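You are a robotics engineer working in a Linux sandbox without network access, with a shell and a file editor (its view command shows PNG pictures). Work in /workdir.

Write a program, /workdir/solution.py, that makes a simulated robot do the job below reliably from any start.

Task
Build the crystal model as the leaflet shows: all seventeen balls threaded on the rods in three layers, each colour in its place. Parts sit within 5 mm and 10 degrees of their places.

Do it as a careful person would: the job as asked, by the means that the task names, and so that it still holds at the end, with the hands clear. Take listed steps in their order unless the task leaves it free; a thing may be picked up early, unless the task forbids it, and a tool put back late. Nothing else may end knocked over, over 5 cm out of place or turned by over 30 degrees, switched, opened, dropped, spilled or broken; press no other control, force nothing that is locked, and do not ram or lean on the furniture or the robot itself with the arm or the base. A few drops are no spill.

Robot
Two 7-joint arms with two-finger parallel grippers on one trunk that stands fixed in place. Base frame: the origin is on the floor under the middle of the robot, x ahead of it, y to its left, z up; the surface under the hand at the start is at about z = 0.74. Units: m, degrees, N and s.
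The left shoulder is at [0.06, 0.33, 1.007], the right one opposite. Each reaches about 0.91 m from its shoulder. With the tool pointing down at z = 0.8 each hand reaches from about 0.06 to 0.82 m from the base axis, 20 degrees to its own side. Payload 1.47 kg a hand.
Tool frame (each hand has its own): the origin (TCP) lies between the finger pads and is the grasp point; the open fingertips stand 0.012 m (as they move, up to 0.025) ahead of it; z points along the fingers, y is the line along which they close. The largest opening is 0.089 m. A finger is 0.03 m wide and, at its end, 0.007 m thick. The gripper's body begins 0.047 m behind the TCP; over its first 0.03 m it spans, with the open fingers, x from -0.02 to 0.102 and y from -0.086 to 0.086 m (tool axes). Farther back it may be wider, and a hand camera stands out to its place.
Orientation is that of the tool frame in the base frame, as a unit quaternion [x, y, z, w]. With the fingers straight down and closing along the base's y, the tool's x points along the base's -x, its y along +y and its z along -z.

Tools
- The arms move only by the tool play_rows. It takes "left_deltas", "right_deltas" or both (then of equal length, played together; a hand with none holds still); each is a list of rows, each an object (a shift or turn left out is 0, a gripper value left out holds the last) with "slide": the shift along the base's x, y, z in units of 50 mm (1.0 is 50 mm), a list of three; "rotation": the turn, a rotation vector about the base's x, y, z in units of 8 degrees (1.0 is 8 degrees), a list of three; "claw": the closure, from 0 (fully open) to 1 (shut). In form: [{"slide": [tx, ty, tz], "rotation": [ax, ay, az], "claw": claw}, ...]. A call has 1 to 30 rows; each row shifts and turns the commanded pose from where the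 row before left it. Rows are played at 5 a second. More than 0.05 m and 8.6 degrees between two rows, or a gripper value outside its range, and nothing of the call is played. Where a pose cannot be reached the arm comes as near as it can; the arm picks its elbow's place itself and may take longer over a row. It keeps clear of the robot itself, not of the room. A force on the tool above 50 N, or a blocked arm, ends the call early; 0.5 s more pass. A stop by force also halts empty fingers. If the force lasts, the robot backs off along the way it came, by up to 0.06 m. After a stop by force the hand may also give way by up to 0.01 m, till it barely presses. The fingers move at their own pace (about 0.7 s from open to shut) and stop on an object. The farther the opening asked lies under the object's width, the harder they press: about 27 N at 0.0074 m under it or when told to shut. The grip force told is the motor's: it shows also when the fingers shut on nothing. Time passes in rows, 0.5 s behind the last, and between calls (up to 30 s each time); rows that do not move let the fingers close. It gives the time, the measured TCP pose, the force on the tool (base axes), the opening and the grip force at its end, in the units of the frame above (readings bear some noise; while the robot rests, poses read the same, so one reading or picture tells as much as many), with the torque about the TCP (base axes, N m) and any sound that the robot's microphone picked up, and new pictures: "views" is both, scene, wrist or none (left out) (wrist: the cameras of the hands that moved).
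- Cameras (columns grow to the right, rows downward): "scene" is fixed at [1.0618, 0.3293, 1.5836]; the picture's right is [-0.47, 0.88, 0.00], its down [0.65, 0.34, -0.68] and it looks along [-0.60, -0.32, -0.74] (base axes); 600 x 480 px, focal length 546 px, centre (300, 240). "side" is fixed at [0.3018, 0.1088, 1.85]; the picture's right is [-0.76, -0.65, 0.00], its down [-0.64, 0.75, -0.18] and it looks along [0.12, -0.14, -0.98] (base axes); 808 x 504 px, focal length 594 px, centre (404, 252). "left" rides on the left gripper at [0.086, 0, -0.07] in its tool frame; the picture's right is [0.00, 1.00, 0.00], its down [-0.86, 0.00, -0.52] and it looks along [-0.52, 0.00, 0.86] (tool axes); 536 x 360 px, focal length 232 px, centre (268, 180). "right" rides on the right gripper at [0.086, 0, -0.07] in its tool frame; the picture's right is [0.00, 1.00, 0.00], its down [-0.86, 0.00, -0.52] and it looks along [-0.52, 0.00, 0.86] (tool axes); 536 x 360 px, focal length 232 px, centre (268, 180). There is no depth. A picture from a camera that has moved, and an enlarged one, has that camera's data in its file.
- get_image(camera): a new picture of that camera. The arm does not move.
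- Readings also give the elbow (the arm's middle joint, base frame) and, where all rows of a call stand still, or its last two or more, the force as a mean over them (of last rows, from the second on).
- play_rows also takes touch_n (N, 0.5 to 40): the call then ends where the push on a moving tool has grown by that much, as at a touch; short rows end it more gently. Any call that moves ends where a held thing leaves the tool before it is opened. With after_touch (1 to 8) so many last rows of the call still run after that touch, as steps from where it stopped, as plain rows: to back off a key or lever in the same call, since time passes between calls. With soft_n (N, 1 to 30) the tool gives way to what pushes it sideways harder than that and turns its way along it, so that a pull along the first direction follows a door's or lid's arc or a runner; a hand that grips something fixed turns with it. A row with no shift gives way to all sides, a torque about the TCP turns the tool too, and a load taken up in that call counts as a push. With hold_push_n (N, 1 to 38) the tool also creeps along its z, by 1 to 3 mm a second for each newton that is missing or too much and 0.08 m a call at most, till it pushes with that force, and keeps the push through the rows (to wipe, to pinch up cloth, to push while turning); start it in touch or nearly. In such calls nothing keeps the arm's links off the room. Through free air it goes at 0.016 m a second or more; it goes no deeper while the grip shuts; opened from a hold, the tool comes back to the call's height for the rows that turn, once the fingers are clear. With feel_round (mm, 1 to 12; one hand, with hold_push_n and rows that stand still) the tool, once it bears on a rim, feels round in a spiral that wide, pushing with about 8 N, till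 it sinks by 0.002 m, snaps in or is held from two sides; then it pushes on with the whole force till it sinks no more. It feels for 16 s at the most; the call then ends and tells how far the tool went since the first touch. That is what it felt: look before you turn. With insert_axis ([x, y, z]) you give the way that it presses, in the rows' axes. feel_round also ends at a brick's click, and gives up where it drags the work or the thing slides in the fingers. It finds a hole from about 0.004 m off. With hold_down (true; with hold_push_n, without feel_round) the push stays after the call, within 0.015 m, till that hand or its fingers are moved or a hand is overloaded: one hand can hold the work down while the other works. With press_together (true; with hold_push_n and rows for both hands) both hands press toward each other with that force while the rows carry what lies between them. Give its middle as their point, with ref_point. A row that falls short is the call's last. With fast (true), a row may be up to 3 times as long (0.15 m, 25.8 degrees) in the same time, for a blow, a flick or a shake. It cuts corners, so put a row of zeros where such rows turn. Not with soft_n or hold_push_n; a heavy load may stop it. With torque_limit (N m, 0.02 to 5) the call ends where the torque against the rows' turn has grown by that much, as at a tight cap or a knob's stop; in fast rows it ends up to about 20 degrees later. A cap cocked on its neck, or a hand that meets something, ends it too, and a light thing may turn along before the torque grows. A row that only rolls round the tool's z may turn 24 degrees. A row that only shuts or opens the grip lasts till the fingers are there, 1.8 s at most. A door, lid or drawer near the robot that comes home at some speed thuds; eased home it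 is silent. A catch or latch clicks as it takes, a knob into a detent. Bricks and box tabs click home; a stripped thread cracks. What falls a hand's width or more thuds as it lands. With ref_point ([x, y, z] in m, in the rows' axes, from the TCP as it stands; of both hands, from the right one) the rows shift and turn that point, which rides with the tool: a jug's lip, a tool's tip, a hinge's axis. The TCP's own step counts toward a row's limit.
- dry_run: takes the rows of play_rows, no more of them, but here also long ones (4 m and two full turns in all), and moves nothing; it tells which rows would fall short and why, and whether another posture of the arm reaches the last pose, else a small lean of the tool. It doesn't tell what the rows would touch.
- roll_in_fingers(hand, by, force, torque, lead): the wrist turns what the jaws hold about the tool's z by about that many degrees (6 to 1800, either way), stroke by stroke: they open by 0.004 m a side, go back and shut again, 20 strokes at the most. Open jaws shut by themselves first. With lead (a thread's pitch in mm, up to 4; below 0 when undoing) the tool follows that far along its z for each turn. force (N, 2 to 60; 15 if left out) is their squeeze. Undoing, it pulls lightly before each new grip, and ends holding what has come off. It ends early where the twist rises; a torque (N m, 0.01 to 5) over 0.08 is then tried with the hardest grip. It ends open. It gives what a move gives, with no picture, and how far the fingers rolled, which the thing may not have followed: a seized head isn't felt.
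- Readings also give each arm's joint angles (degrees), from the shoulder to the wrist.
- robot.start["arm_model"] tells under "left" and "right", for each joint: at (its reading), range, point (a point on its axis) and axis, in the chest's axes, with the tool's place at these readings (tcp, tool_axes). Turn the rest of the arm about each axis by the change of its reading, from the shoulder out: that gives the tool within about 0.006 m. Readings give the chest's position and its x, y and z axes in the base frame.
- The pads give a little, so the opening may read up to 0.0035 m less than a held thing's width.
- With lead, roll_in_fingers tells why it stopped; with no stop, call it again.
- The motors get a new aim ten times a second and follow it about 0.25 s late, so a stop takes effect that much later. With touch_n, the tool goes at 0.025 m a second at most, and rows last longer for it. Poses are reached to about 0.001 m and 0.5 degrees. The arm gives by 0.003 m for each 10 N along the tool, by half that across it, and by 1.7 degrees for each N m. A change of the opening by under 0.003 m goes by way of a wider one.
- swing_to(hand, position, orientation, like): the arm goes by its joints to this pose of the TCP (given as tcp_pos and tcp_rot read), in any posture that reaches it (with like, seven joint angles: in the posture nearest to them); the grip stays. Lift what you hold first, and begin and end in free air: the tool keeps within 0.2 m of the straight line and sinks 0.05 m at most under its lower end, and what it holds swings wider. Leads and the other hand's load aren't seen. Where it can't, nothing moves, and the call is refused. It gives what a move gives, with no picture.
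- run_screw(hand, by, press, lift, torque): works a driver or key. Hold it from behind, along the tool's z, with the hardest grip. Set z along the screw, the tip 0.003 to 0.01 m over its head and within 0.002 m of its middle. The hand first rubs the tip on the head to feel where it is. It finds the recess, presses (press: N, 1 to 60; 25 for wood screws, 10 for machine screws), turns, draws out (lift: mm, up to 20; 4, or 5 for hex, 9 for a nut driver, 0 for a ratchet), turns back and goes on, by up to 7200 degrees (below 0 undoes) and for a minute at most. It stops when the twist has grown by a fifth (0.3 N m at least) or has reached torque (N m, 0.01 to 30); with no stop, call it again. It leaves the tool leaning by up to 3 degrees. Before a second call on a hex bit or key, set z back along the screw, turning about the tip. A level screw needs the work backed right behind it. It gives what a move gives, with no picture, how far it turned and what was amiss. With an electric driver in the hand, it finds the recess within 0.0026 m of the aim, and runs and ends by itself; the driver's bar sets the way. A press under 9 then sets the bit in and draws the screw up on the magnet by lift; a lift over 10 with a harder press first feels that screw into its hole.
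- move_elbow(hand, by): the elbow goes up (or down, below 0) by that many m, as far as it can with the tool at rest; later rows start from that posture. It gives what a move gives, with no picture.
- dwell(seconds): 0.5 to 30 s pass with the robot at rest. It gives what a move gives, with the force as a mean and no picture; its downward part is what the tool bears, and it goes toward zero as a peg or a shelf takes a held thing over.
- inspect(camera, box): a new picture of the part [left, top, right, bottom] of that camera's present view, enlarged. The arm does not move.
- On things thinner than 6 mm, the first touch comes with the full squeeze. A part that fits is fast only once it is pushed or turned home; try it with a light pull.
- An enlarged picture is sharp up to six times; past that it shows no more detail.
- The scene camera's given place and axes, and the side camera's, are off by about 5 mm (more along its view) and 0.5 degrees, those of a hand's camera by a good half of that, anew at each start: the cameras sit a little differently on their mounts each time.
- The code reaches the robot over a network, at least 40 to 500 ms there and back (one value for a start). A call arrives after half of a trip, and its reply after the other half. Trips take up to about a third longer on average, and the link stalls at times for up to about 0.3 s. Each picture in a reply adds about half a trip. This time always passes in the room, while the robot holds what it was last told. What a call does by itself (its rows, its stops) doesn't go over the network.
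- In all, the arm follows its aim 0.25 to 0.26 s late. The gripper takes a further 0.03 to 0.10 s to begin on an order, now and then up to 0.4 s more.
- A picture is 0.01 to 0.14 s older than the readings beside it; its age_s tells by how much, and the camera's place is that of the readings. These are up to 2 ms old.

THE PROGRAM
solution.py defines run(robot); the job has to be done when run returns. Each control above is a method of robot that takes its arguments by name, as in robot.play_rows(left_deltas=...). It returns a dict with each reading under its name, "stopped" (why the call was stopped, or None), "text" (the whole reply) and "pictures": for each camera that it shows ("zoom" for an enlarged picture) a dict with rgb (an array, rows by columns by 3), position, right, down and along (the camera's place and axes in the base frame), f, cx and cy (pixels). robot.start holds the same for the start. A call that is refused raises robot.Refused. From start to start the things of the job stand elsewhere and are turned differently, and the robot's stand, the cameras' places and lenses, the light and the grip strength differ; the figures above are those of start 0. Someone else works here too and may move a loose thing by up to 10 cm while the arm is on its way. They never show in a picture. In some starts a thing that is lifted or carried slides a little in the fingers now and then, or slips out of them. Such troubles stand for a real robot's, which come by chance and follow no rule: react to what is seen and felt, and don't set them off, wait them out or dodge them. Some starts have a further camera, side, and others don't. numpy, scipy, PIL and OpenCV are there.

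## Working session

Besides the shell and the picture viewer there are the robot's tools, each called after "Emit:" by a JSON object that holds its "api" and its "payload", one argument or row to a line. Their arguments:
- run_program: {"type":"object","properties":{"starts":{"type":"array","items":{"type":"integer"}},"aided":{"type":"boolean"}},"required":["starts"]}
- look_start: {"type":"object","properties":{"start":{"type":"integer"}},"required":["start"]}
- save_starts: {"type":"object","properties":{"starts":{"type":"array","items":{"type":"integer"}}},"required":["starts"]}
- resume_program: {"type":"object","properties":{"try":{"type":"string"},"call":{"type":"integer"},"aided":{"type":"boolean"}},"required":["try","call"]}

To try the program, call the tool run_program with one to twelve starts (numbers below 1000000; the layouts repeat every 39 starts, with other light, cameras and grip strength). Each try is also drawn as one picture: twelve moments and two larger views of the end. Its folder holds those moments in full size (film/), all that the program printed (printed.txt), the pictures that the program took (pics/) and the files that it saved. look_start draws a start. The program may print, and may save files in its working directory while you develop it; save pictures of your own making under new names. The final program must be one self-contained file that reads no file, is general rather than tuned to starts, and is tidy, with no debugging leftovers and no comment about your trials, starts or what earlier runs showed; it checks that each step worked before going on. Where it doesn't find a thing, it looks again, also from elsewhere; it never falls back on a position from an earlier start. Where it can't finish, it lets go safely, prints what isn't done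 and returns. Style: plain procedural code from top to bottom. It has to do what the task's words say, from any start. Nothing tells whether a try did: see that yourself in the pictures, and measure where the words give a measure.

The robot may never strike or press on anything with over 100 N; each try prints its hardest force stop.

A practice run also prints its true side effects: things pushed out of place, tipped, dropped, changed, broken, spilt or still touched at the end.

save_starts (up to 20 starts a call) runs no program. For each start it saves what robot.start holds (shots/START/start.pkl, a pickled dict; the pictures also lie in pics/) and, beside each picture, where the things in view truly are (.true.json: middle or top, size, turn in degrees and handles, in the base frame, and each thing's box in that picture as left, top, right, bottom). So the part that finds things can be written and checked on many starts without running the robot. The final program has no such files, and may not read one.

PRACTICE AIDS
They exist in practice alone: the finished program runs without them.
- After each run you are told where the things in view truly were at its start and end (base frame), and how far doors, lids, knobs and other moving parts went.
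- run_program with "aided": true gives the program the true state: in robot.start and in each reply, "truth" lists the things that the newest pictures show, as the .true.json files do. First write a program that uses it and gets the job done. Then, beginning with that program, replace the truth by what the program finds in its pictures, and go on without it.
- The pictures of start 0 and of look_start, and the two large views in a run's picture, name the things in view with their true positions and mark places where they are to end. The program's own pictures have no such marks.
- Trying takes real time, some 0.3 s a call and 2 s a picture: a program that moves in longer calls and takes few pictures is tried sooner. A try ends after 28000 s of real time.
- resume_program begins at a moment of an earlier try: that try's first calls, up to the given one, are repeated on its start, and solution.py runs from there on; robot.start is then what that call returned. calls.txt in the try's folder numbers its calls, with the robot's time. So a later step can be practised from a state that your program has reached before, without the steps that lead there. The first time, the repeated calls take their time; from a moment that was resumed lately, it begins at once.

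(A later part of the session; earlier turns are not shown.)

```bash
cd /workdir && ls dev runs tmp && wc -l dev/*.py && cat dev/p0_head.py dev/p1_vision.py
```

```text
dev:
base.py
fake.py
hdr.py
kin.py
lib.py
mont.py
p0_head.py
p1_vision.py
p2_kit.py
p3_arm.py
p4_look.py
p5_task.py
top.py
trace.py
truth.py

runs:
002_start1
004_start0
005_start0
006_start0
007_start0
008_start31
008_start33

tmp:
a.png
b.png
bases.npy
cal0.npy
g.py
log.txt
prof
rough.npy
t0.png
t1.py
t10.py
t12.png
t2.py
t24.png
t3.py
t36.png
t4.py
t5.py
t6.py
t7.py
t8.py
t9.py
world.npy
   44 dev/base.py
  112 dev/fake.py
   12 dev/hdr.py
    9 dev/kin.py
    5 dev/lib.py
   15 dev/mont.py
   81 dev/p0_head.py
  176 dev/p1_vision.py
  116 dev/p2_kit.py
  282 dev/p3_arm.py
  182 dev/p4_look.py
  257 dev/p5_task.py
   16 dev/top.py
   32 dev/trace.py
   12 dev/truth.py
 1351 total
"""Builds the crystal model: threads seventeen balls on the ten rods, layer by layer, as the leaflet shows.

Lengths are in m and angles in radians. A hand's pose is six numbers: the place of its TCP, how far it leans
about the base's x and y, and its yaw, which is not wrapped, so that the wrist never turns through its stop.
"""
from dataclasses import dataclass
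from types import SimpleNamespace

import cv2
import numpy as np
from scipy.optimize import least_squares
from scipy.spatial.transform import Rotation

HANDS = {"left": 1, "right": -1}
UP = np.array([0.0, 0.0, 1.0])
DOWN = Rotation.from_quat([0, 1, 0, 0])

# A ball: its radius, half its length along the bore, and the rims of the bore's mouth (radius, level, contrast).
RADIUS = 0.02
HALF_BORE = 0.0195
BORE_EDGES = ((0.0046, 0.01946, 0.12), (0.003, 0.0179, 0.2))

# The kit, measured from the foot of its middle rod; x points away from the label.
PITCH = 0.041
BLUE_RODS = [(0.0, 0.0, 0.0)] + [(PITCH * np.cos(a), PITCH * np.sin(a), 0.0) for a in np.radians([30, -30, 90, -90, 150, -150])]
ORANGE_RODS = [(PITCH * np.cos(a) / 3 ** 0.5, PITCH * np.sin(a) / 3 ** 0.5, 0.0) for a in np.radians([60, -60, 180])]
ROD_LENGTH = 0.1083
ROD_RADIUS = 0.0025
DOT_RADIUS = 0.007
LABEL = [(-0.075, y, 0.0) for y in (-0.04, -0.02, 0.0, 0.02, 0.04)]
PEGS = [(x, side * y, -0.004) for x in (-0.075, 0.0, 0.075) for y in (0.136, 0.205, 0.2745) for side in (1, -1)]
TABLE_LEVEL, TRAY_LEVEL = -0.0234, -0.0154
TRAY_HALF = np.array([0.119, 0.329])
BASE_HALF = np.array([0.086, 0.08])
BENCH_SIDE = 0.59
BENCH = ((-0.46, 0.35), (-BENCH_SIDE, BENCH_SIDE))
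# Its blocks: x and y of the middle, half length, half width, level of the top.
BLOCKS = np.array([[0, 0, *TRAY_HALF, TRAY_LEVEL], [0, 0, *BASE_HALF, 0],
                   [0, 0.325, 0.051, 0.007, 0.001], [0, -0.325, 0.051, 0.007, 0.001]])

# The leaflet's steps: the rod, the colour, and how high the ball's middle comes to rest.
STEPS = ([(rod, "blue", 0.0195) for rod in BLUE_RODS] + [(rod, "orange", 0.0517) for rod in ORANGE_RODS]
         + [(rod, "blue", 0.084) for rod in BLUE_RODS[:-1]] + [(BLUE_RODS[-1], "white", 0.084)])
# The leaflet itself: how far it leans back, its size, and its blue patches (along its foot, up the sheet, radius).
LEAFLET_LEAN = np.radians(28)
LEAFLET_SIZE = (0.425, 0.31)
LEAFLET_PATCHES = np.array([(-0.137, 0.072, 0.036), (-0.001, 0.09, 0.038), (-0.001, 0.219, 0.017),
                            (0.13, 0.089, 0.013), (0.08, 0.125, 0.012), (-0.052, 0.263, 0.012)])

TABLE_HEIGHT = 0.74

# The hand: its openings, where its fingertips end, and how far past a ball's middle they may reach.
WIDE, AROUND_BALL, LET_GO, HOLDING, SQUEEZE = 0.0887, 0.054, 0.05, 0.035, 0.028
FINGERTIP = 0.0235
GRIP_DEPTHS = (0.014, 0.011, 0.008)
GRIP_PITCHES = np.radians([-36, -24, -12, 0, 12, 24, 33, 45])
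ELBOW_ROOM = 0.14

HOVER = 0.05
OVER_ROD = 0.012
LEAST_INSERTION, FULL_INSERTION = 0.0055, 0.012
FREE_SPEED, CARRY_SPEED, TURN_SPEED = 0.22, 0.13, np.radians(38)
ROW_TIME = 0.2


@dataclass(eq=False)
class Ball:
    """A loose ball as far as it is known. Its bore is taken as upright till it has been looked at closely."""
    middle: np.ndarray
    colour: str
    doubt: float = np.inf
    sure: float = 0.0
    bore: tuple = (0, 0, 1)
    blind: tuple = ()
    tries: int = 0


class Stuck(Exception):
    """The job can't be carried on; the message says why."""


# ---------------------------------------------------------------- pictures

def unit(v):
    v = np.asarray(v, float)
    return v / np.linalg.norm(v, axis=-1, keepdims=True)


def across(axis):
    """Two unit vectors square to each other and to the axis (or to each of many axes)."""
    first = unit(np.cross(axis, [0.61, 0.79, 0.02]))
    return first, np.cross(axis, first)


def circle(n):
    angle = np.arange(n) * 2 * np.pi / n
    return np.stack([np.cos(angle), np.sin(angle)], 1)


def camera(picture):
    """A picture, slightly smoothed, with its camera's data."""
    return {"rgb": cv2.GaussianBlur(picture["rgb"].astype(np.float32), (0, 0), 0.8), "eye": np.array(picture["position"]),
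            "axes": np.stack([picture["right"], picture["down"], picture["along"]], 1),
            "f": picture["f"], "centre": np.array([picture["cx"], picture["cy"]]) - 0.5}


def remounted(cam, mount):
    """The camera, corrected by its mount's shift and turn (in its own axes)."""
    return {**cam, "eye": cam["eye"] + cam["axes"] @ mount[:3], "axes": cam["axes"] @ cv2.Rodrigues(mount[3:])[0]}


def project(cam, points):
    local = (points - cam["eye"]) @ cam["axes"]
    return cam["centre"] + cam["f"] * local[..., :2] / np.maximum(local[..., 2:], 1e-3)


def in_picture(cam, points, border=0):
    pixel = project(cam, points)
    return ((pixel >= border) & (pixel < np.array(cam["rgb"].shape[1::-1]) - border)).all(-1)


def sample(image, pixels):
    """The image's values at a grid of pixels (rows by columns by 2)."""
    return cv2.remap(image, pixels.astype(np.float32), None, cv2.INTER_LINEAR, borderMode=cv2.BORDER_REPLICATE)


def tints(rgb):
    """How blue, how orange and how wood-brown each colour is, from 0 to 1."""
    red, green, blue = np.moveaxis(rgb + 4.0, -1, 0)
    warm = np.log(red / blue)
    redness = np.log(red / green)
    is_blue = np.clip((-warm - 0.25) / 0.3, 0, 1) * np.clip((np.log(blue / green) - 0.1) / 0.15, 0, 1)
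    is_orange = np.clip((warm - 0.7) / 0.3, 0, 1) * np.clip((redness - 0.45) / 0.15, 0, 1)
    is_wood = np.clip((warm - 0.45) / 0.2, 0, 1) * (1 - is_orange)
    return {"blue": is_blue, "orange": is_orange, "wood": is_wood}


def fit_ring(edges, radii, slack, stretch):
    """Fits a circle to edge strengths given along spokes (spokes by radii; radius 1 is the expected one).

    Its middle may lie slack off, its radius stretch. Gives the shift, the radius and the share of spokes that agree.
    """
    spokes = circle(len(edges))
    step = radii[1] - radii[0]
    strong = np.sqrt(np.maximum(edges, 0) / (np.percentile(edges.max(1), 60) + 1e-9)).clip(0, 1)
    shifts = np.arange(-slack, slack + 1e-9, 2 * step)
    trials = np.stack(np.meshgrid(shifts, shifts, 1 + np.arange(-stretch, stretch + 1e-9, step)), -1).reshape(-1, 3)

    def curve(ring):
        along = ring[..., :2] @ spokes.T
        aside = (ring[..., :2] ** 2).sum(-1, keepdims=True) - along ** 2
        return along + np.sqrt(np.maximum(ring[..., 2:] ** 2 - aside, 0))

    rows = np.arange(len(edges))
    index = np.rint((curve(trials) - radii[0]) / step).astype(int).clip(0, len(radii) - 1)
    ring = trials[np.argmax(strong[rows, index].sum(1))]
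    design = np.column_stack([spokes, np.ones(len(edges))])
    for reach in (3.5, 2.5):
        near = np.abs(radii - curve(ring)[:, None]) < reach * step
        peak = np.where(near, edges, -np.inf).argmax(1).clip(1, len(radii) - 2)
        before, top, after = edges[rows, peak - 1], edges[rows, peak], edges[rows, peak + 1]
        good = (top > before) & (top >= after) & (strong[rows, peak] > 0.35)
        if good.mean() < 0.25:
            return ring[:2], ring[2], 0.0
        found = radii[peak] + step * 0.5 * (after - before) / np.maximum(2 * top - before - after, 1e-9)
        for _ in range(4):
            miss = np.where(good, found - curve(ring), 0)
            weighted = design.T * good / (1 + (miss / (0.6 * step)) ** 2)
            ring = ring + np.linalg.solve(weighted @ design + 0.05 * np.eye(3), weighted @ miss)
    return ring[:2], ring[2], np.mean(good & (np.abs(curve(ring) - found) < 1.2 * step))


def fit_ball(cam, guess, slack=0.25, stretch=0.1):
    """The middle of the ball near the guess, from its outline, and the share of the outline that was seen."""
    middle = np.array(guess, float)
    for slack, stretch in ((slack, stretch), (0.04, 0.04)):
        distance = np.linalg.norm(middle - cam["eye"])
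        ray = (middle - cam["eye"]) / distance
        spread = np.tan(np.arcsin(RADIUS / distance))
        sides = np.array(across(ray)) * spread
        step = np.clip(0.45 / (spread * cam["f"]), 0.008 if slack < 0.1 else 0.02, 0.04)
        radii = 1 + step * np.arange(-int((1.5 * slack + stretch) / step) - 5, int((1.5 * slack + stretch) / step) + 6)
        colours = sample(cam["rgb"], project(cam, cam["eye"] + ray + (circle(72) @ sides)[:, None] * radii[:, None]))
        edges = np.linalg.norm(np.gradient(colours, axis=1), axis=2) / np.sqrt(colours.mean(2) + 20)
        shift, size, share = fit_ring(edges, radii, slack, stretch)
        middle = cam["eye"] + unit(ray + shift @ sides) * RADIUS / np.sin(np.arctan(spread * size))
    return middle, share


def ball_colour(cam, middle):
    """The colour of the ball at this place, or None if it has none of the three."""
    sides = np.array(across(unit(middle - cam["eye"]))) * RADIUS
    colours = sample(cam["rgb"], project(cam, middle + (circle(16) @ sides)[:, None] * np.array([[0.3], [0.55], [0.8]])))
    tint = {name: value.mean() for name, value in tints(colours).items()}
    for name in ("blue", "orange"):
        if tint[name] > 0.5:
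            return name
    pale = sum(tint.values()) < 0.45 and np.percentile(colours.mean(2), 30) > 0.5 * np.median(cam["rgb"][::8, ::8])
    return "white" if pale else None


def find_bore(cam, middle):
    """The direction from the ball's middle to the mouth of its bore, and how plainly that mouth shows (up to 1)."""
    image = np.log(cam["rgb"].max(2) + 8)
    facing = unit(cam["eye"] - middle)
    horizon = RADIUS / np.linalg.norm(cam["eye"] - middle)
    best, plainness = facing, 0.0
    for reach, step, gap in ((1.3, 0.035, 0.0006), (0.08, 0.006, 0.0003)):
        offsets = np.arange(-reach, reach + 1e-9, step)
        grid = np.stack(np.meshgrid(offsets, offsets), -1).reshape(-1, 2)
        angle = np.linalg.norm(grid, axis=1, keepdims=True)
        axes = np.cos(angle) * best + np.sinc(angle / np.pi) * grid @ np.array(across(best))
        axes = axes[axes @ facing > horizon + 0.2]
        spokes = circle(24) @ np.stack(across(axes), 1)
        score = 0
        for radius, level, full in BORE_EDGES:
            outer, inner = (sample(image, project(cam, middle + level * axes[:, None] + (radius + side) * spokes))
                            for side in (gap, -gap))
            score = score + np.clip((outer - inner) / full, -1, 1).mean(1) / len(BORE_EDGES)
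        best, plainness = axes[np.argmax(score)], max(plainness, score.max())
    return best, plainness


def at_height(cam, point, height):
    """Where the line of sight through a point reaches this height."""
    return cam["eye"] + (point - cam["eye"]) * (height - cam["eye"][2]) / (point - cam["eye"])[..., 2:]


def spot_balls(cam, places, allowed):
    """The round things of a ball's size and colour at the allowed ones of a grid of places: middle, colour, sureness."""
    shown = allowed & in_picture(cam, places, 6)
    if not shown.any():
        return []
    right, down = (cv2.Sobel(cam["rgb"], cv2.CV_32F, *order, scale=0.125) for order in ((1, 0), (0, 1)))
    energy = (right ** 2 + down ** 2).sum(2)
    # Edge directions as doubled angles, so that an edge counts whichever of its sides is the brighter.
    doubled = ((right + 1j * down) ** 2).sum(2) / (energy + 3 * np.median(energy) + 0.3)
    middles = places[shown]
    pixels, first, second = (
        (project(cam, middles + RADIUS * side) @ [1, 1j]).astype(np.complex64)
        for side in (0, *across(unit(middles - cam["eye"]))))
    first, second = first - pixels, second - pixels
    total = np.zeros(len(middles), np.float32)
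    for cos, sin in circle(24).tolist():
        spot = pixels + cos * first + sin * second + (0.5 + 0.5j)
        tangent = (cos * second - sin * first) ** 2
        edge = doubled[spot.imag.astype(int).clip(0, len(doubled) - 1), spot.real.astype(int).clip(0, doubled.shape[1] - 1)]
        total -= (edge * tangent.conj()).real / np.abs(tangent)
    roundness = np.zeros(shown.shape, np.float32)
    roundness[shown] = total / 24
    balls = []
    for row, column in np.argwhere((roundness > 0.35) & (roundness == cv2.dilate(roundness, np.ones((15, 15))))):
        colour = ball_colour(cam, places[row, column])
        if colour:
            middle, share = fit_ball(cam, places[row, column], 0.12, 0.05)
            balls.append((middle, colour, share * roundness[row, column]))
    return balls
```

```bash
cd /workdir && cat dev/p2_kit.py dev/p3_arm.py
```

```text
# ---------------------------------------------------------------- the kit and the leaflet

def grid(*ranges):
    """All combinations of the given values, one to a row."""
    return np.stack(np.meshgrid(*ranges, indexing="ij"), -1).reshape(-1, len(ranges))


def steps(reach, step):
    return np.arange(-reach, reach + 1e-9, step)


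def from_frame(frame, points):
    """Points of an upright frame (x, y, z, yaw; or of many such frames) in the robot's base frame."""
    x, y, z = np.moveaxis(np.asarray(points, float), -1, 0)
    x0, y0, z0, yaw = np.moveaxis(frame, -1, 0)[..., None] if frame.ndim > 1 else frame
    cos, sin = np.cos(yaw), np.sin(yaw)
    return np.stack([x0 + cos * x - sin * y, y0 + sin * x + cos * y, z0 + z], -1)


def to_frame(frame, points):
    cos, sin = np.cos(frame[3]), np.sin(frame[3])
    return (points - frame[:3]) @ np.array([[cos, -sin, 0], [sin, cos, 0], [0, 0, 1]])


def warmth(rgb):
    return np.log((rgb[..., 0] + 4) / (rgb[..., 2] + 4))


def best_frame(layers, frames, points, weights):
    """The frame in which weighted points best match the layers (a camera and an image each), and its score."""
    scores = []
    for some in np.array_split(frames, len(frames) // 4000 + 1):
        placed = from_frame(some, points).astype(np.float32)
        scores.append(sum((sample(image, project(cam, placed)) * in_picture(cam, placed)) @ weights for cam, image in layers))
    scores = np.concatenate(scores)
    return frames[np.argmax(scores)], scores.max()


def patch_pattern(patches, spokes):
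    """Points inside and around round patches (x, y, radius), with weights for which a plain match scores 1."""
    rings = [(x + reach * cos, y + reach * sin, sign * radius ** 0.5) for x, y, radius in patches
             for reach, sign in ((0.7 * radius, 1), (1.2 * radius + 0.003, -1)) for cos, sin in circle(spokes)]
    rings = np.array(rings)
    return rings[:, :2], 2 * rings[:, 2] / np.abs(rings[:, 2]).sum()


def spot_base(cams):
    """About where the wooden base stands: the square of its size that is most warmly coloured against its border."""
    rows, columns = np.arange(0.2, 1.05, 0.005), steps(0.65, 0.005)
    points = grid(rows, columns, [TABLE_HEIGHT - TABLE_LEVEL]).reshape(len(rows), len(columns), 3)
    total = 0
    for cam in cams:
        colours = sample(cam["rgb"], project(cam, points))
        warm = (warmth(colours) - np.median(warmth(cam["rgb"]))).clip(0, 0.4) * in_picture(cam, points)
        total = total + cv2.blur(warm, (31, 31)) - cv2.blur(warm, (45, 45))
    return points[np.unravel_index(np.argmax(total), total.shape)], total.max()


def match_base(cam, guess, reach, yaws):
    """The kit's frame near a guess, from its blue dots and black label, and how well it matches (up to about 1)."""
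    dots, weights = patch_pattern([(x, y, DOT_RADIUS) for x, y, _ in BLUE_RODS], 4)
    dots = np.column_stack([dots, np.zeros(len(dots))])
    frame = np.array(guess)
    for shifts, turns in ((steps(reach, 0.003), steps(min(yaws, np.pi / 6), 0.07)), (steps(0.003, 0.001), steps(0.06, 0.02))):
        frame, score = best_frame([(cam, -warmth(cam["rgb"]))], frame + grid(shifts, shifts, [0], turns), dots, weights)
    if yaws > np.pi / 6:
        frames = frame + grid([0], [0], [0], np.arange(-2, 4) * np.pi / 3)
        frame, _ = best_frame([(cam, -warmth(cam["rgb"]))], frames, LABEL, np.ones(len(LABEL)))
    return frame, score


def fit_dots(cam, frame):
    """For each blue dot whose outline shows plainly: the rod, and the pixel of its middle."""
    radii = 1 + steps(0.7, 0.03)
    found = []
    for rod in BLUE_RODS:
        middle = from_frame(frame, rod)
        spokes = np.column_stack([circle(48), np.zeros(48)]) * DOT_RADIUS
        warm = warmth(sample(cam["rgb"], project(cam, middle + spokes[:, None] * radii[:, None])))
        shift, _, share = fit_ring(np.gradient(warm, axis=1), radii, 0.3, 0.12)
        if share > 0.5:
            found.append((rod, project(cam, middle + DOT_RADIUS * np.append(shift, 0))))
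    return found


def fit_mounts(sightings, frame):
    """The kit's frame and the error of each hand camera's mount that explain the sightings of the dots best.

    A sighting is a hand, its picture's uncorrected camera, and the dots found in it. Also gives the typical miss.
    """
    def misses(values):
        mounts = dict(zip(HANDS, values[4:].reshape(2, 6)))
        found = []
        for hand, cam, dots in sightings:
            cam = remounted(cam, mounts[hand])
            rods, pixels = map(np.array, zip(*dots))
            found.append((project(cam, from_frame(values[:4], rods)) - pixels).ravel() / cam["f"] / 0.0006)
        priors = [[(values[2] + TABLE_LEVEL - TABLE_HEIGHT) / 0.01], values[4:] / np.tile([0.004] * 3 + [0.007] * 3, 2)]
        return np.concatenate(found + priors)

    fit = least_squares(misses, np.append(frame, np.zeros(12)), loss="soft_l1", x_scale=0.001)
    return fit.x[:4], dict(zip(HANDS, fit.x[4:].reshape(2, 6))), np.median(np.abs(fit.fun))


def match_leaflet(cams, kit):
    """The frame at the middle of the leaflet's foot, somewhere behind the kit, and how well its pictures match."""
    points, weights = patch_pattern(LEAFLET_PATCHES, 6)
    points = points[:, 1:] * [np.sin(LEAFLET_LEAN), 0, np.cos(LEAFLET_LEAN)] + points[:, :1] * [0, 1, 0]
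    layers = [(cam, tints(cam["rgb"])["blue"]) for cam in cams]
    frame = np.append(from_frame(kit, [0.22, 0, TABLE_LEVEL]), kit[3])
    for along, aside, turn, step in ((0.1, 0.12, 0.12, 0.01), (0.012, 0.012, 0.06, 0.002)):
        frames = frame + grid(steps(along, step), steps(aside, step), [0], steps(turn, 6 * step))
        frame, score = best_frame(layers, frames, points, weights)
    return frame, score


# ---------------------------------------------------------------- the arms and the room around them

def describe_arm(start, hand):
    """An arm's joints in the base frame, and its camera in the tool frame."""
    model, chest = start["arm_model"][hand], np.array(start["chest axes"])
    tool = Rotation.from_quat(start[hand + "_tcp_rot"]).as_matrix()
    cam = camera(start["pictures"][hand])
    return SimpleNamespace(
        side=HANDS[hand], at=np.radians(model["at"]), range=np.radians(model["range"]), axes=unit(model["axis"] @ chest),
        points=model["point"] @ chest + start["chest position"], tcp=model["tcp"] @ chest + start["chest position"],
        tool=(model["tool_axes"] @ chest).T, mount=np.zeros(6), parked=False,
        cam={**cam, "eye": (cam["eye"] - start[hand + "_tcp_pos"]) @ tool, "axes": tool.T @ cam["axes"]})


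def rotation(poses):
    """The tool's orientation in a pose, or in each of many."""
    return Rotation.from_rotvec(poses[..., 3:] * [1, 1, 0]) * Rotation.from_rotvec(poses[..., 3:] * UP) * DOWN


def shifted(poses, shift):
    return poses + np.append(shift, np.zeros(3))


def poses_holding(attitudes, offsets, place):
    """The poses with these leans and yaws (the last three columns) in which a point of the tool is at this place."""
    poses = np.column_stack([np.zeros((len(attitudes), 3)), attitudes[:, -3:]])
    poses[:, :3] = place - rotation(poses).apply(offsets)
    return poses


def easy_yaw(arm, place):
    """The yaw at which the last joint is in the middle of its range: the camera faces away from the shoulder."""
    x, y = place[:2] - arm.points[0, :2]
    return np.arctan2(y, x) + np.pi


def pitched(yaws, pitches):
    """The leans and yaws of a tool that is pitched about its closing line, its camera raised."""
    return np.column_stack([-pitches * np.sin(yaws), pitches * np.cos(yaws), yaws])


def yaws_at(arm, place):
    return easy_yaw(arm, place) + np.radians(steps(150, 10))


def joints_of(job, hand):
    return np.radians(job.reading[hand + "_joint angles"])


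def pose_of(job, hand):
    arm, place = job.arms[hand], np.array(job.reading[hand + "_tcp_pos"])
    turn = Rotation.from_quat(job.reading[hand + "_tcp_rot"]) * DOWN.inv()
    yaw = 2 * np.arctan2(*turn.as_quat()[2:])
    lean = (turn * Rotation.from_rotvec(-yaw * UP)).as_rotvec()
    near = easy_yaw(arm, place) - arm.axes[6] @ arm.tool[:, 2] * joints_of(job, hand)[6]
    return np.array([*place, *lean[:2], near + (yaw - near + np.pi) % (2 * np.pi) - np.pi])


def stretch(arm, poses):
    """About how far the wrist is from the shoulder in each pose; the arm is straight at 0.65."""
    fingers = rotation(poses).apply(UP)
    offset = poses[:, :3] - 0.247 * fingers - arm.points[0]
    along = (offset * fingers).sum(1)
    return np.hypot(along, np.linalg.norm(offset - along[:, None] * fingers, axis=1) - 0.076)


def links(arm, joints):
    """The places and axes of the joints at these angles, then the place and axes of the tool."""
    points, axes, turn, shift = [], [], np.eye(3), np.zeros(3)
    for point, axis, angle in zip(arm.points, arm.axes, joints - arm.at):
        points.append(turn @ point + shift)
        axes.append(turn @ axis)
        step = cv2.Rodrigues(axis * angle)[0]
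        shift, turn = shift + turn @ (point - step @ point), turn @ step
    return np.array(points), np.array(axes), turn @ arm.tcp + shift, turn @ arm.tool


def follow(arm, joints, poses):
    """Foresees an arm that takes the least joint motion: at each pose its angles, its joints' places and its miss."""
    for pose, turn in zip(poses, rotation(poses).as_matrix()):
        for _ in range(3):
            points, axes, tcp, tool = links(arm, joints)
            miss = np.append(pose[:3] - tcp, cv2.Rodrigues(turn @ tool.T)[0])
            if np.linalg.norm(miss) < 0.003:
                break
            jacobian = np.vstack([np.cross(axes, tcp - points).T, axes.T])
            joints = joints + jacobian.T @ np.linalg.solve(jacobian @ jacobian.T + 1e-5 * np.eye(6), miss)
        yield joints, points, np.linalg.norm(miss)


def slack(job, arm, joints, points):
    """How far a posture is from its bounds: joint stops, a straight arm or wrist, and the side of the bench."""
    edge = max(arm.side * job.kit[1] + BENCH_SIDE, abs(arm.points[0, 1]) + ELBOW_ROOM + 0.005)
    return np.concatenate([
        joints - arm.range[:, 0] - 0.07, arm.range[:, 1] - joints - 0.07, [abs(joints[3]) - 0.25, abs(joints[5]) - 0.2],
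        5 * np.array([edge - ELBOW_ROOM - arm.side * points[3, 1], edge - 0.08 - arm.side * points[4, 1],
                      arm.side * points[3, 1] - 0.1, points[3, 2] - arm.points[0, 2] - 0.05])])


def elbow_swing(job, hand, poses):
    """The postures by which the elbow must first swing so that the arm can follow the poses; None if none will do."""
    arm, joints = job.arms[hand], joints_of(job, hand)
    bounds = np.minimum(0, slack(job, arm, joints, links(arm, joints)[0]) - 0.02)
    swings = {-1: [joints], 1: [joints]}
    for way in (0, 1, -1, 1, -1, 1, -1, 1, -1):
        if way:
            posture, points, _ = list(follow(arm, swings[way][-1] + 0.4 * way * np.eye(7)[2], poses[[0, 0]]))[-1]
            if (slack(job, arm, posture, points) < bounds).any():
                continue
            swings[way].append(posture)
        swing = swings[way] if way else [joints]
        if all(miss < 0.01 and (slack(job, arm, posture, points) >= bounds).all()
               for posture, points, miss in follow(arm, swing[-1], poses)):
            return swing[1:]
    return None


def hand_spheres(*widths):
    """The hand at these openings, as spheres in the tool frame (x, y, z, radius)."""
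    pad = [(x, 0.0035, FINGERTIP - 0.003, 0.0037) for x in steps(0.013, 0.0065)]
    pad += [(x, 0.0035, z, 0.0037) for x in (-0.0125, 0.0125) for z in (0.013, 0.005, -0.004, -0.012)]
    finger = pad + [(0, 0.007, z, 0.008) for z in (0.009, 0, -0.01)] + [(0, 0.012, -0.026, 0.017), (0, 0.033, -0.048, 0.02)]
    fingers = [(x, side * (width / 2 + y), z, r) for x, y, z, r in finger for side in (1, -1) for width in widths]
    body = [(0, 0.025, -0.075, 0.036), (0, -0.025, -0.075, 0.036), (0, 0, -0.12, 0.052), (0, 0, -0.18, 0.05),
            (0, 0, -0.25, 0.07), (-0.04, 0, -0.1, 0.027), (0.091, 0, -0.082, 0.029), (0.06, 0, -0.108, 0.02)]
    return np.array(fingers + body)


def leaflet_gap(job, points):
    x, y, z = np.moveaxis(to_frame(job.leaflet, points), -1, 0)
    before = np.maximum(z * np.sin(LEAFLET_LEAN) - x * np.cos(LEAFLET_LEAN), z - LEAFLET_SIZE[1] * np.cos(LEAFLET_LEAN))
    return np.hypot(np.maximum(before, 0), np.maximum(np.abs(y) - LEAFLET_SIZE[0] / 2, 0))


def clearance(job, poses, spheres, balls):
    """How far the spheres stay from the bench, kit, leaflet, model and these balls, at each pose of the tool.

    Everything counts as reaching down to the floor, so the way straight up from a clear pose is clear too.
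    """
    points = poses[:, None, :3] + spheres[:, :3] @ rotation(poses).as_matrix().transpose(0, 2, 1)
    x, y, z = np.ascontiguousarray(np.moveaxis(to_frame(job.kit, points), -1, 0), np.float32)
    gaps = np.minimum(np.minimum(z - TABLE_LEVEL, BENCH_SIDE + 0.02 - np.abs(y)), leaflet_gap(job, points)).astype(np.float32)
    solids = [(*block, 0) for block in BLOCKS.tolist()] + [(px, py, 0, 0, pz, ROD_RADIUS) for px, py, pz in PEGS]
    solids += [(px, py, 0, 0, ROD_LENGTH - 0.001, ROD_RADIUS) for px, py, _ in BLUE_RODS + ORANGE_RODS]
    solids += [(px, py, 0, 0, level, RADIUS) for (px, py, _), _, level in job.built]
    solids += [(px, py, 0, 0, pz, RADIUS) for px, py, pz in (to_frame(job.kit, ball.middle).tolist() for ball in balls)]
    low, high = np.array([x.min(), y.min(), z.min()]) - 0.08, np.array([x.max(), y.max()]) + 0.08
    for px, py, length, width, top, radius in solids:
        if px + length > low[0] and py + width > low[1] and top > low[2] and px - length < high[0] and py - width < high[1]:
            squared = sum(np.maximum(d, 0) ** 2 for d in (np.abs(x - float(px)) - length, np.abs(y - float(py)) - width, z - top))
            gaps = np.minimum(gaps, np.sqrt(squared) - radius)
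    return (gaps - spheres[:, 3]).min(1)


def parking_place(job, hand):
    arm = job.arms[hand]
    aside = max(abs(arm.points[0, 1]), arm.side * job.kit[1] + TRAY_HALF[1] + 0.05)
    return np.array([0.39, arm.side * aside, TABLE_HEIGHT + 0.2])


def strain(job, hand, poses):
    """What it costs the arm to get from where it is to each pose; endless if out of reach or near the other hand."""
    arm, now = job.arms[hand], pose_of(job, hand)
    other, = (name for name in HANDS if name != hand)
    reach = stretch(arm, poses)
    apart = np.linalg.norm(poses[:, :2] - parking_place(job, other)[:2], axis=1)
    cost = (10 * np.maximum(reach - 0.6, 0) + 0.3 * np.linalg.norm(poses[:, :3] - now[:3], axis=1)
            + 0.1 * np.abs(poses[:, 5] - now[5]) + 0.01 * (poses[:, 5] - easy_yaw(arm, poses[:, :3].mean(0))) ** 4
            + 0.5 * arm.parked)
    return np.where((reach > 0.2) & (reach < 0.638) & (apart > 0.28), cost, np.inf)


def paced(poses, speed):
    """Poses along a path, one to a row, so that the tool starts and stops softly and keeps to its speeds."""
    moves = np.diff(poses, axis=0)
    times = np.maximum(np.linalg.norm(moves[:, :3], axis=1) / speed, np.linalg.norm(moves[:, 3:], axis=1) / TURN_SPEED)
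    times = np.append(0, np.cumsum(times + 1e-9))
    shares = np.ones(int(times[-1] / ROW_TIME) + 2)
    shares[[0, -1]] = 0.5
    moments = np.append(0, np.cumsum(shares)) / shares.sum() * times[-1]
    return np.column_stack([np.interp(moments, times, values) for values in poses.T])


def route(job, start, goal, spheres):
    """A path between two poses in free air: straight as seen from above, and raised over what lies between."""
    count = int(max(np.linalg.norm(goal[:2] - start[:2]) / 0.015, np.linalg.norm(goal[3:] - start[3:]) / 0.1)) + 2
    poses = np.linspace(start, goal, count)
    margin = np.minimum(0.022, clearance(job, poses[[0, -1]], spheres, job.balls).min() + 0.004 * (count - 2)) - 0.001
    for _ in range(14):
        lack = margin - clearance(job, poses, spheres, job.balls)
        if lack.max() <= 0:
            break
        poses[:, 2] += np.where(lack > 0, np.maximum(lack, 0.008), 0)
    index = np.arange(count)
    poses[:, 2] = (poses[:, 2] - 0.012 * np.maximum(np.abs(index[:, None] - index) - 1, 0)).max(1)
    return np.vstack([start, poses, goal])


# ---------------------------------------------------------------- moving

def opening(job, hand):
    return job.reading[hand + "_gripper_width"]


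def play(job, hand, poses, width=None, rest=0, **options):
    """Leads the tool from the first pose through the others, then lets it rest some rows. False if it was stopped."""
    turns = (rotation(poses[1:]) * rotation(poses[:-1]).inv()).as_rotvec(degrees=True)
    rows = [{"slide": (slide / 0.05).tolist(), "rotation": (turn / 8).tolist()}
            for slide, turn in zip(np.diff(poses[:, :3], axis=0), turns)] + [{}] * rest
    if width is not None:
        rows[0] = {**rows[0], "claw": 1 - width / WIDE}
    for first in range(0, len(rows), 30):
        job.reading = job.robot.play_rows(**{hand + "_deltas": rows[first:first + 30]}, **options)
        if job.reading["stopped"]:
            return False
    return True


def set_fingers(job, hand, width):
    job.reading = job.robot.play_rows(**{hand + "_deltas": [{"claw": 1 - width / WIDE}]})


def glide(job, hand, goal, speed=CARRY_SPEED, **options):
    return play(job, hand, paced(np.array([pose_of(job, hand), goal]), speed), **options)


def rise(job, hand, height, **options):
    return glide(job, hand, shifted(pose_of(job, hand), height * UP), **options)


def settle(job, hand, goal, tolerance):
    """Takes up the arm's play, till the TCP stands sideways within the tolerance of the goal."""
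    for _ in range(4):
        now = pose_of(job, hand)
        if np.linalg.norm(goal[:2] - now[:2]) < tolerance:
            break
        play(job, hand, np.array([now, goal]))


def go_to_best(job, hand, poses, costs, width=None, load=None, then_down=0.0):
    """Takes the hand to the cheapest pose that the arm can get to, and sink from. Gives its index, or None.

    The fingers take the width on the way; load is the middle of the ball that they hold, in the tool frame.
    """
    start = pose_of(job, hand)
    spheres = hand_spheres(opening(job, hand), width or opening(job, hand))
    if load is not None:
        spheres = np.vstack([spheres, [*load, RADIUS]])
    costs = np.array(costs)
    for _ in range(12):
        best = np.argmin(costs)
        if np.isinf(costs[best]):
            break
        path = paced(route(job, start, poses[best], spheres), FREE_SPEED if load is None else CARRY_SPEED)
        swing = elbow_swing(job, hand, np.vstack([path, shifted(poses[best], -then_down * UP)]))
        if swing is not None:
            for posture in swing:
                job.reading = job.robot.swing_to(hand=hand, position=start[:3].tolist(), like=np.degrees(posture).tolist(),
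                                                 orientation=rotation(start).as_quat().tolist())
            job.arms[hand].parked = False
            path[0] = pose_of(job, hand) if swing else start
            arrived = play(job, hand, path, width, rest=1)
            return best if arrived and np.linalg.norm(pose_of(job, hand)[:3] - poses[best, :3]) < 0.015 else None
        costs[np.linalg.norm((poses - poses[best]) * [5, 5, 5, 2, 2, 1], axis=1) < 0.3] = np.inf
    return None


def park(job, hand):
    """Takes a hand back to its own side, out of the way."""
    arm, place = job.arms[hand], parking_place(job, hand)
    if not arm.parked:
        yaws = easy_yaw(arm, place) + np.radians(steps(120, 30))
        poses = poses_holding(pitched(yaws, 0 * yaws), np.zeros(3), place)
        arm.parked = go_to_best(job, hand, poses, strain(job, hand, poses)) is not None


def make_room_for(job, hand):
    for other in HANDS:
        if other != hand:
            park(job, other)
```

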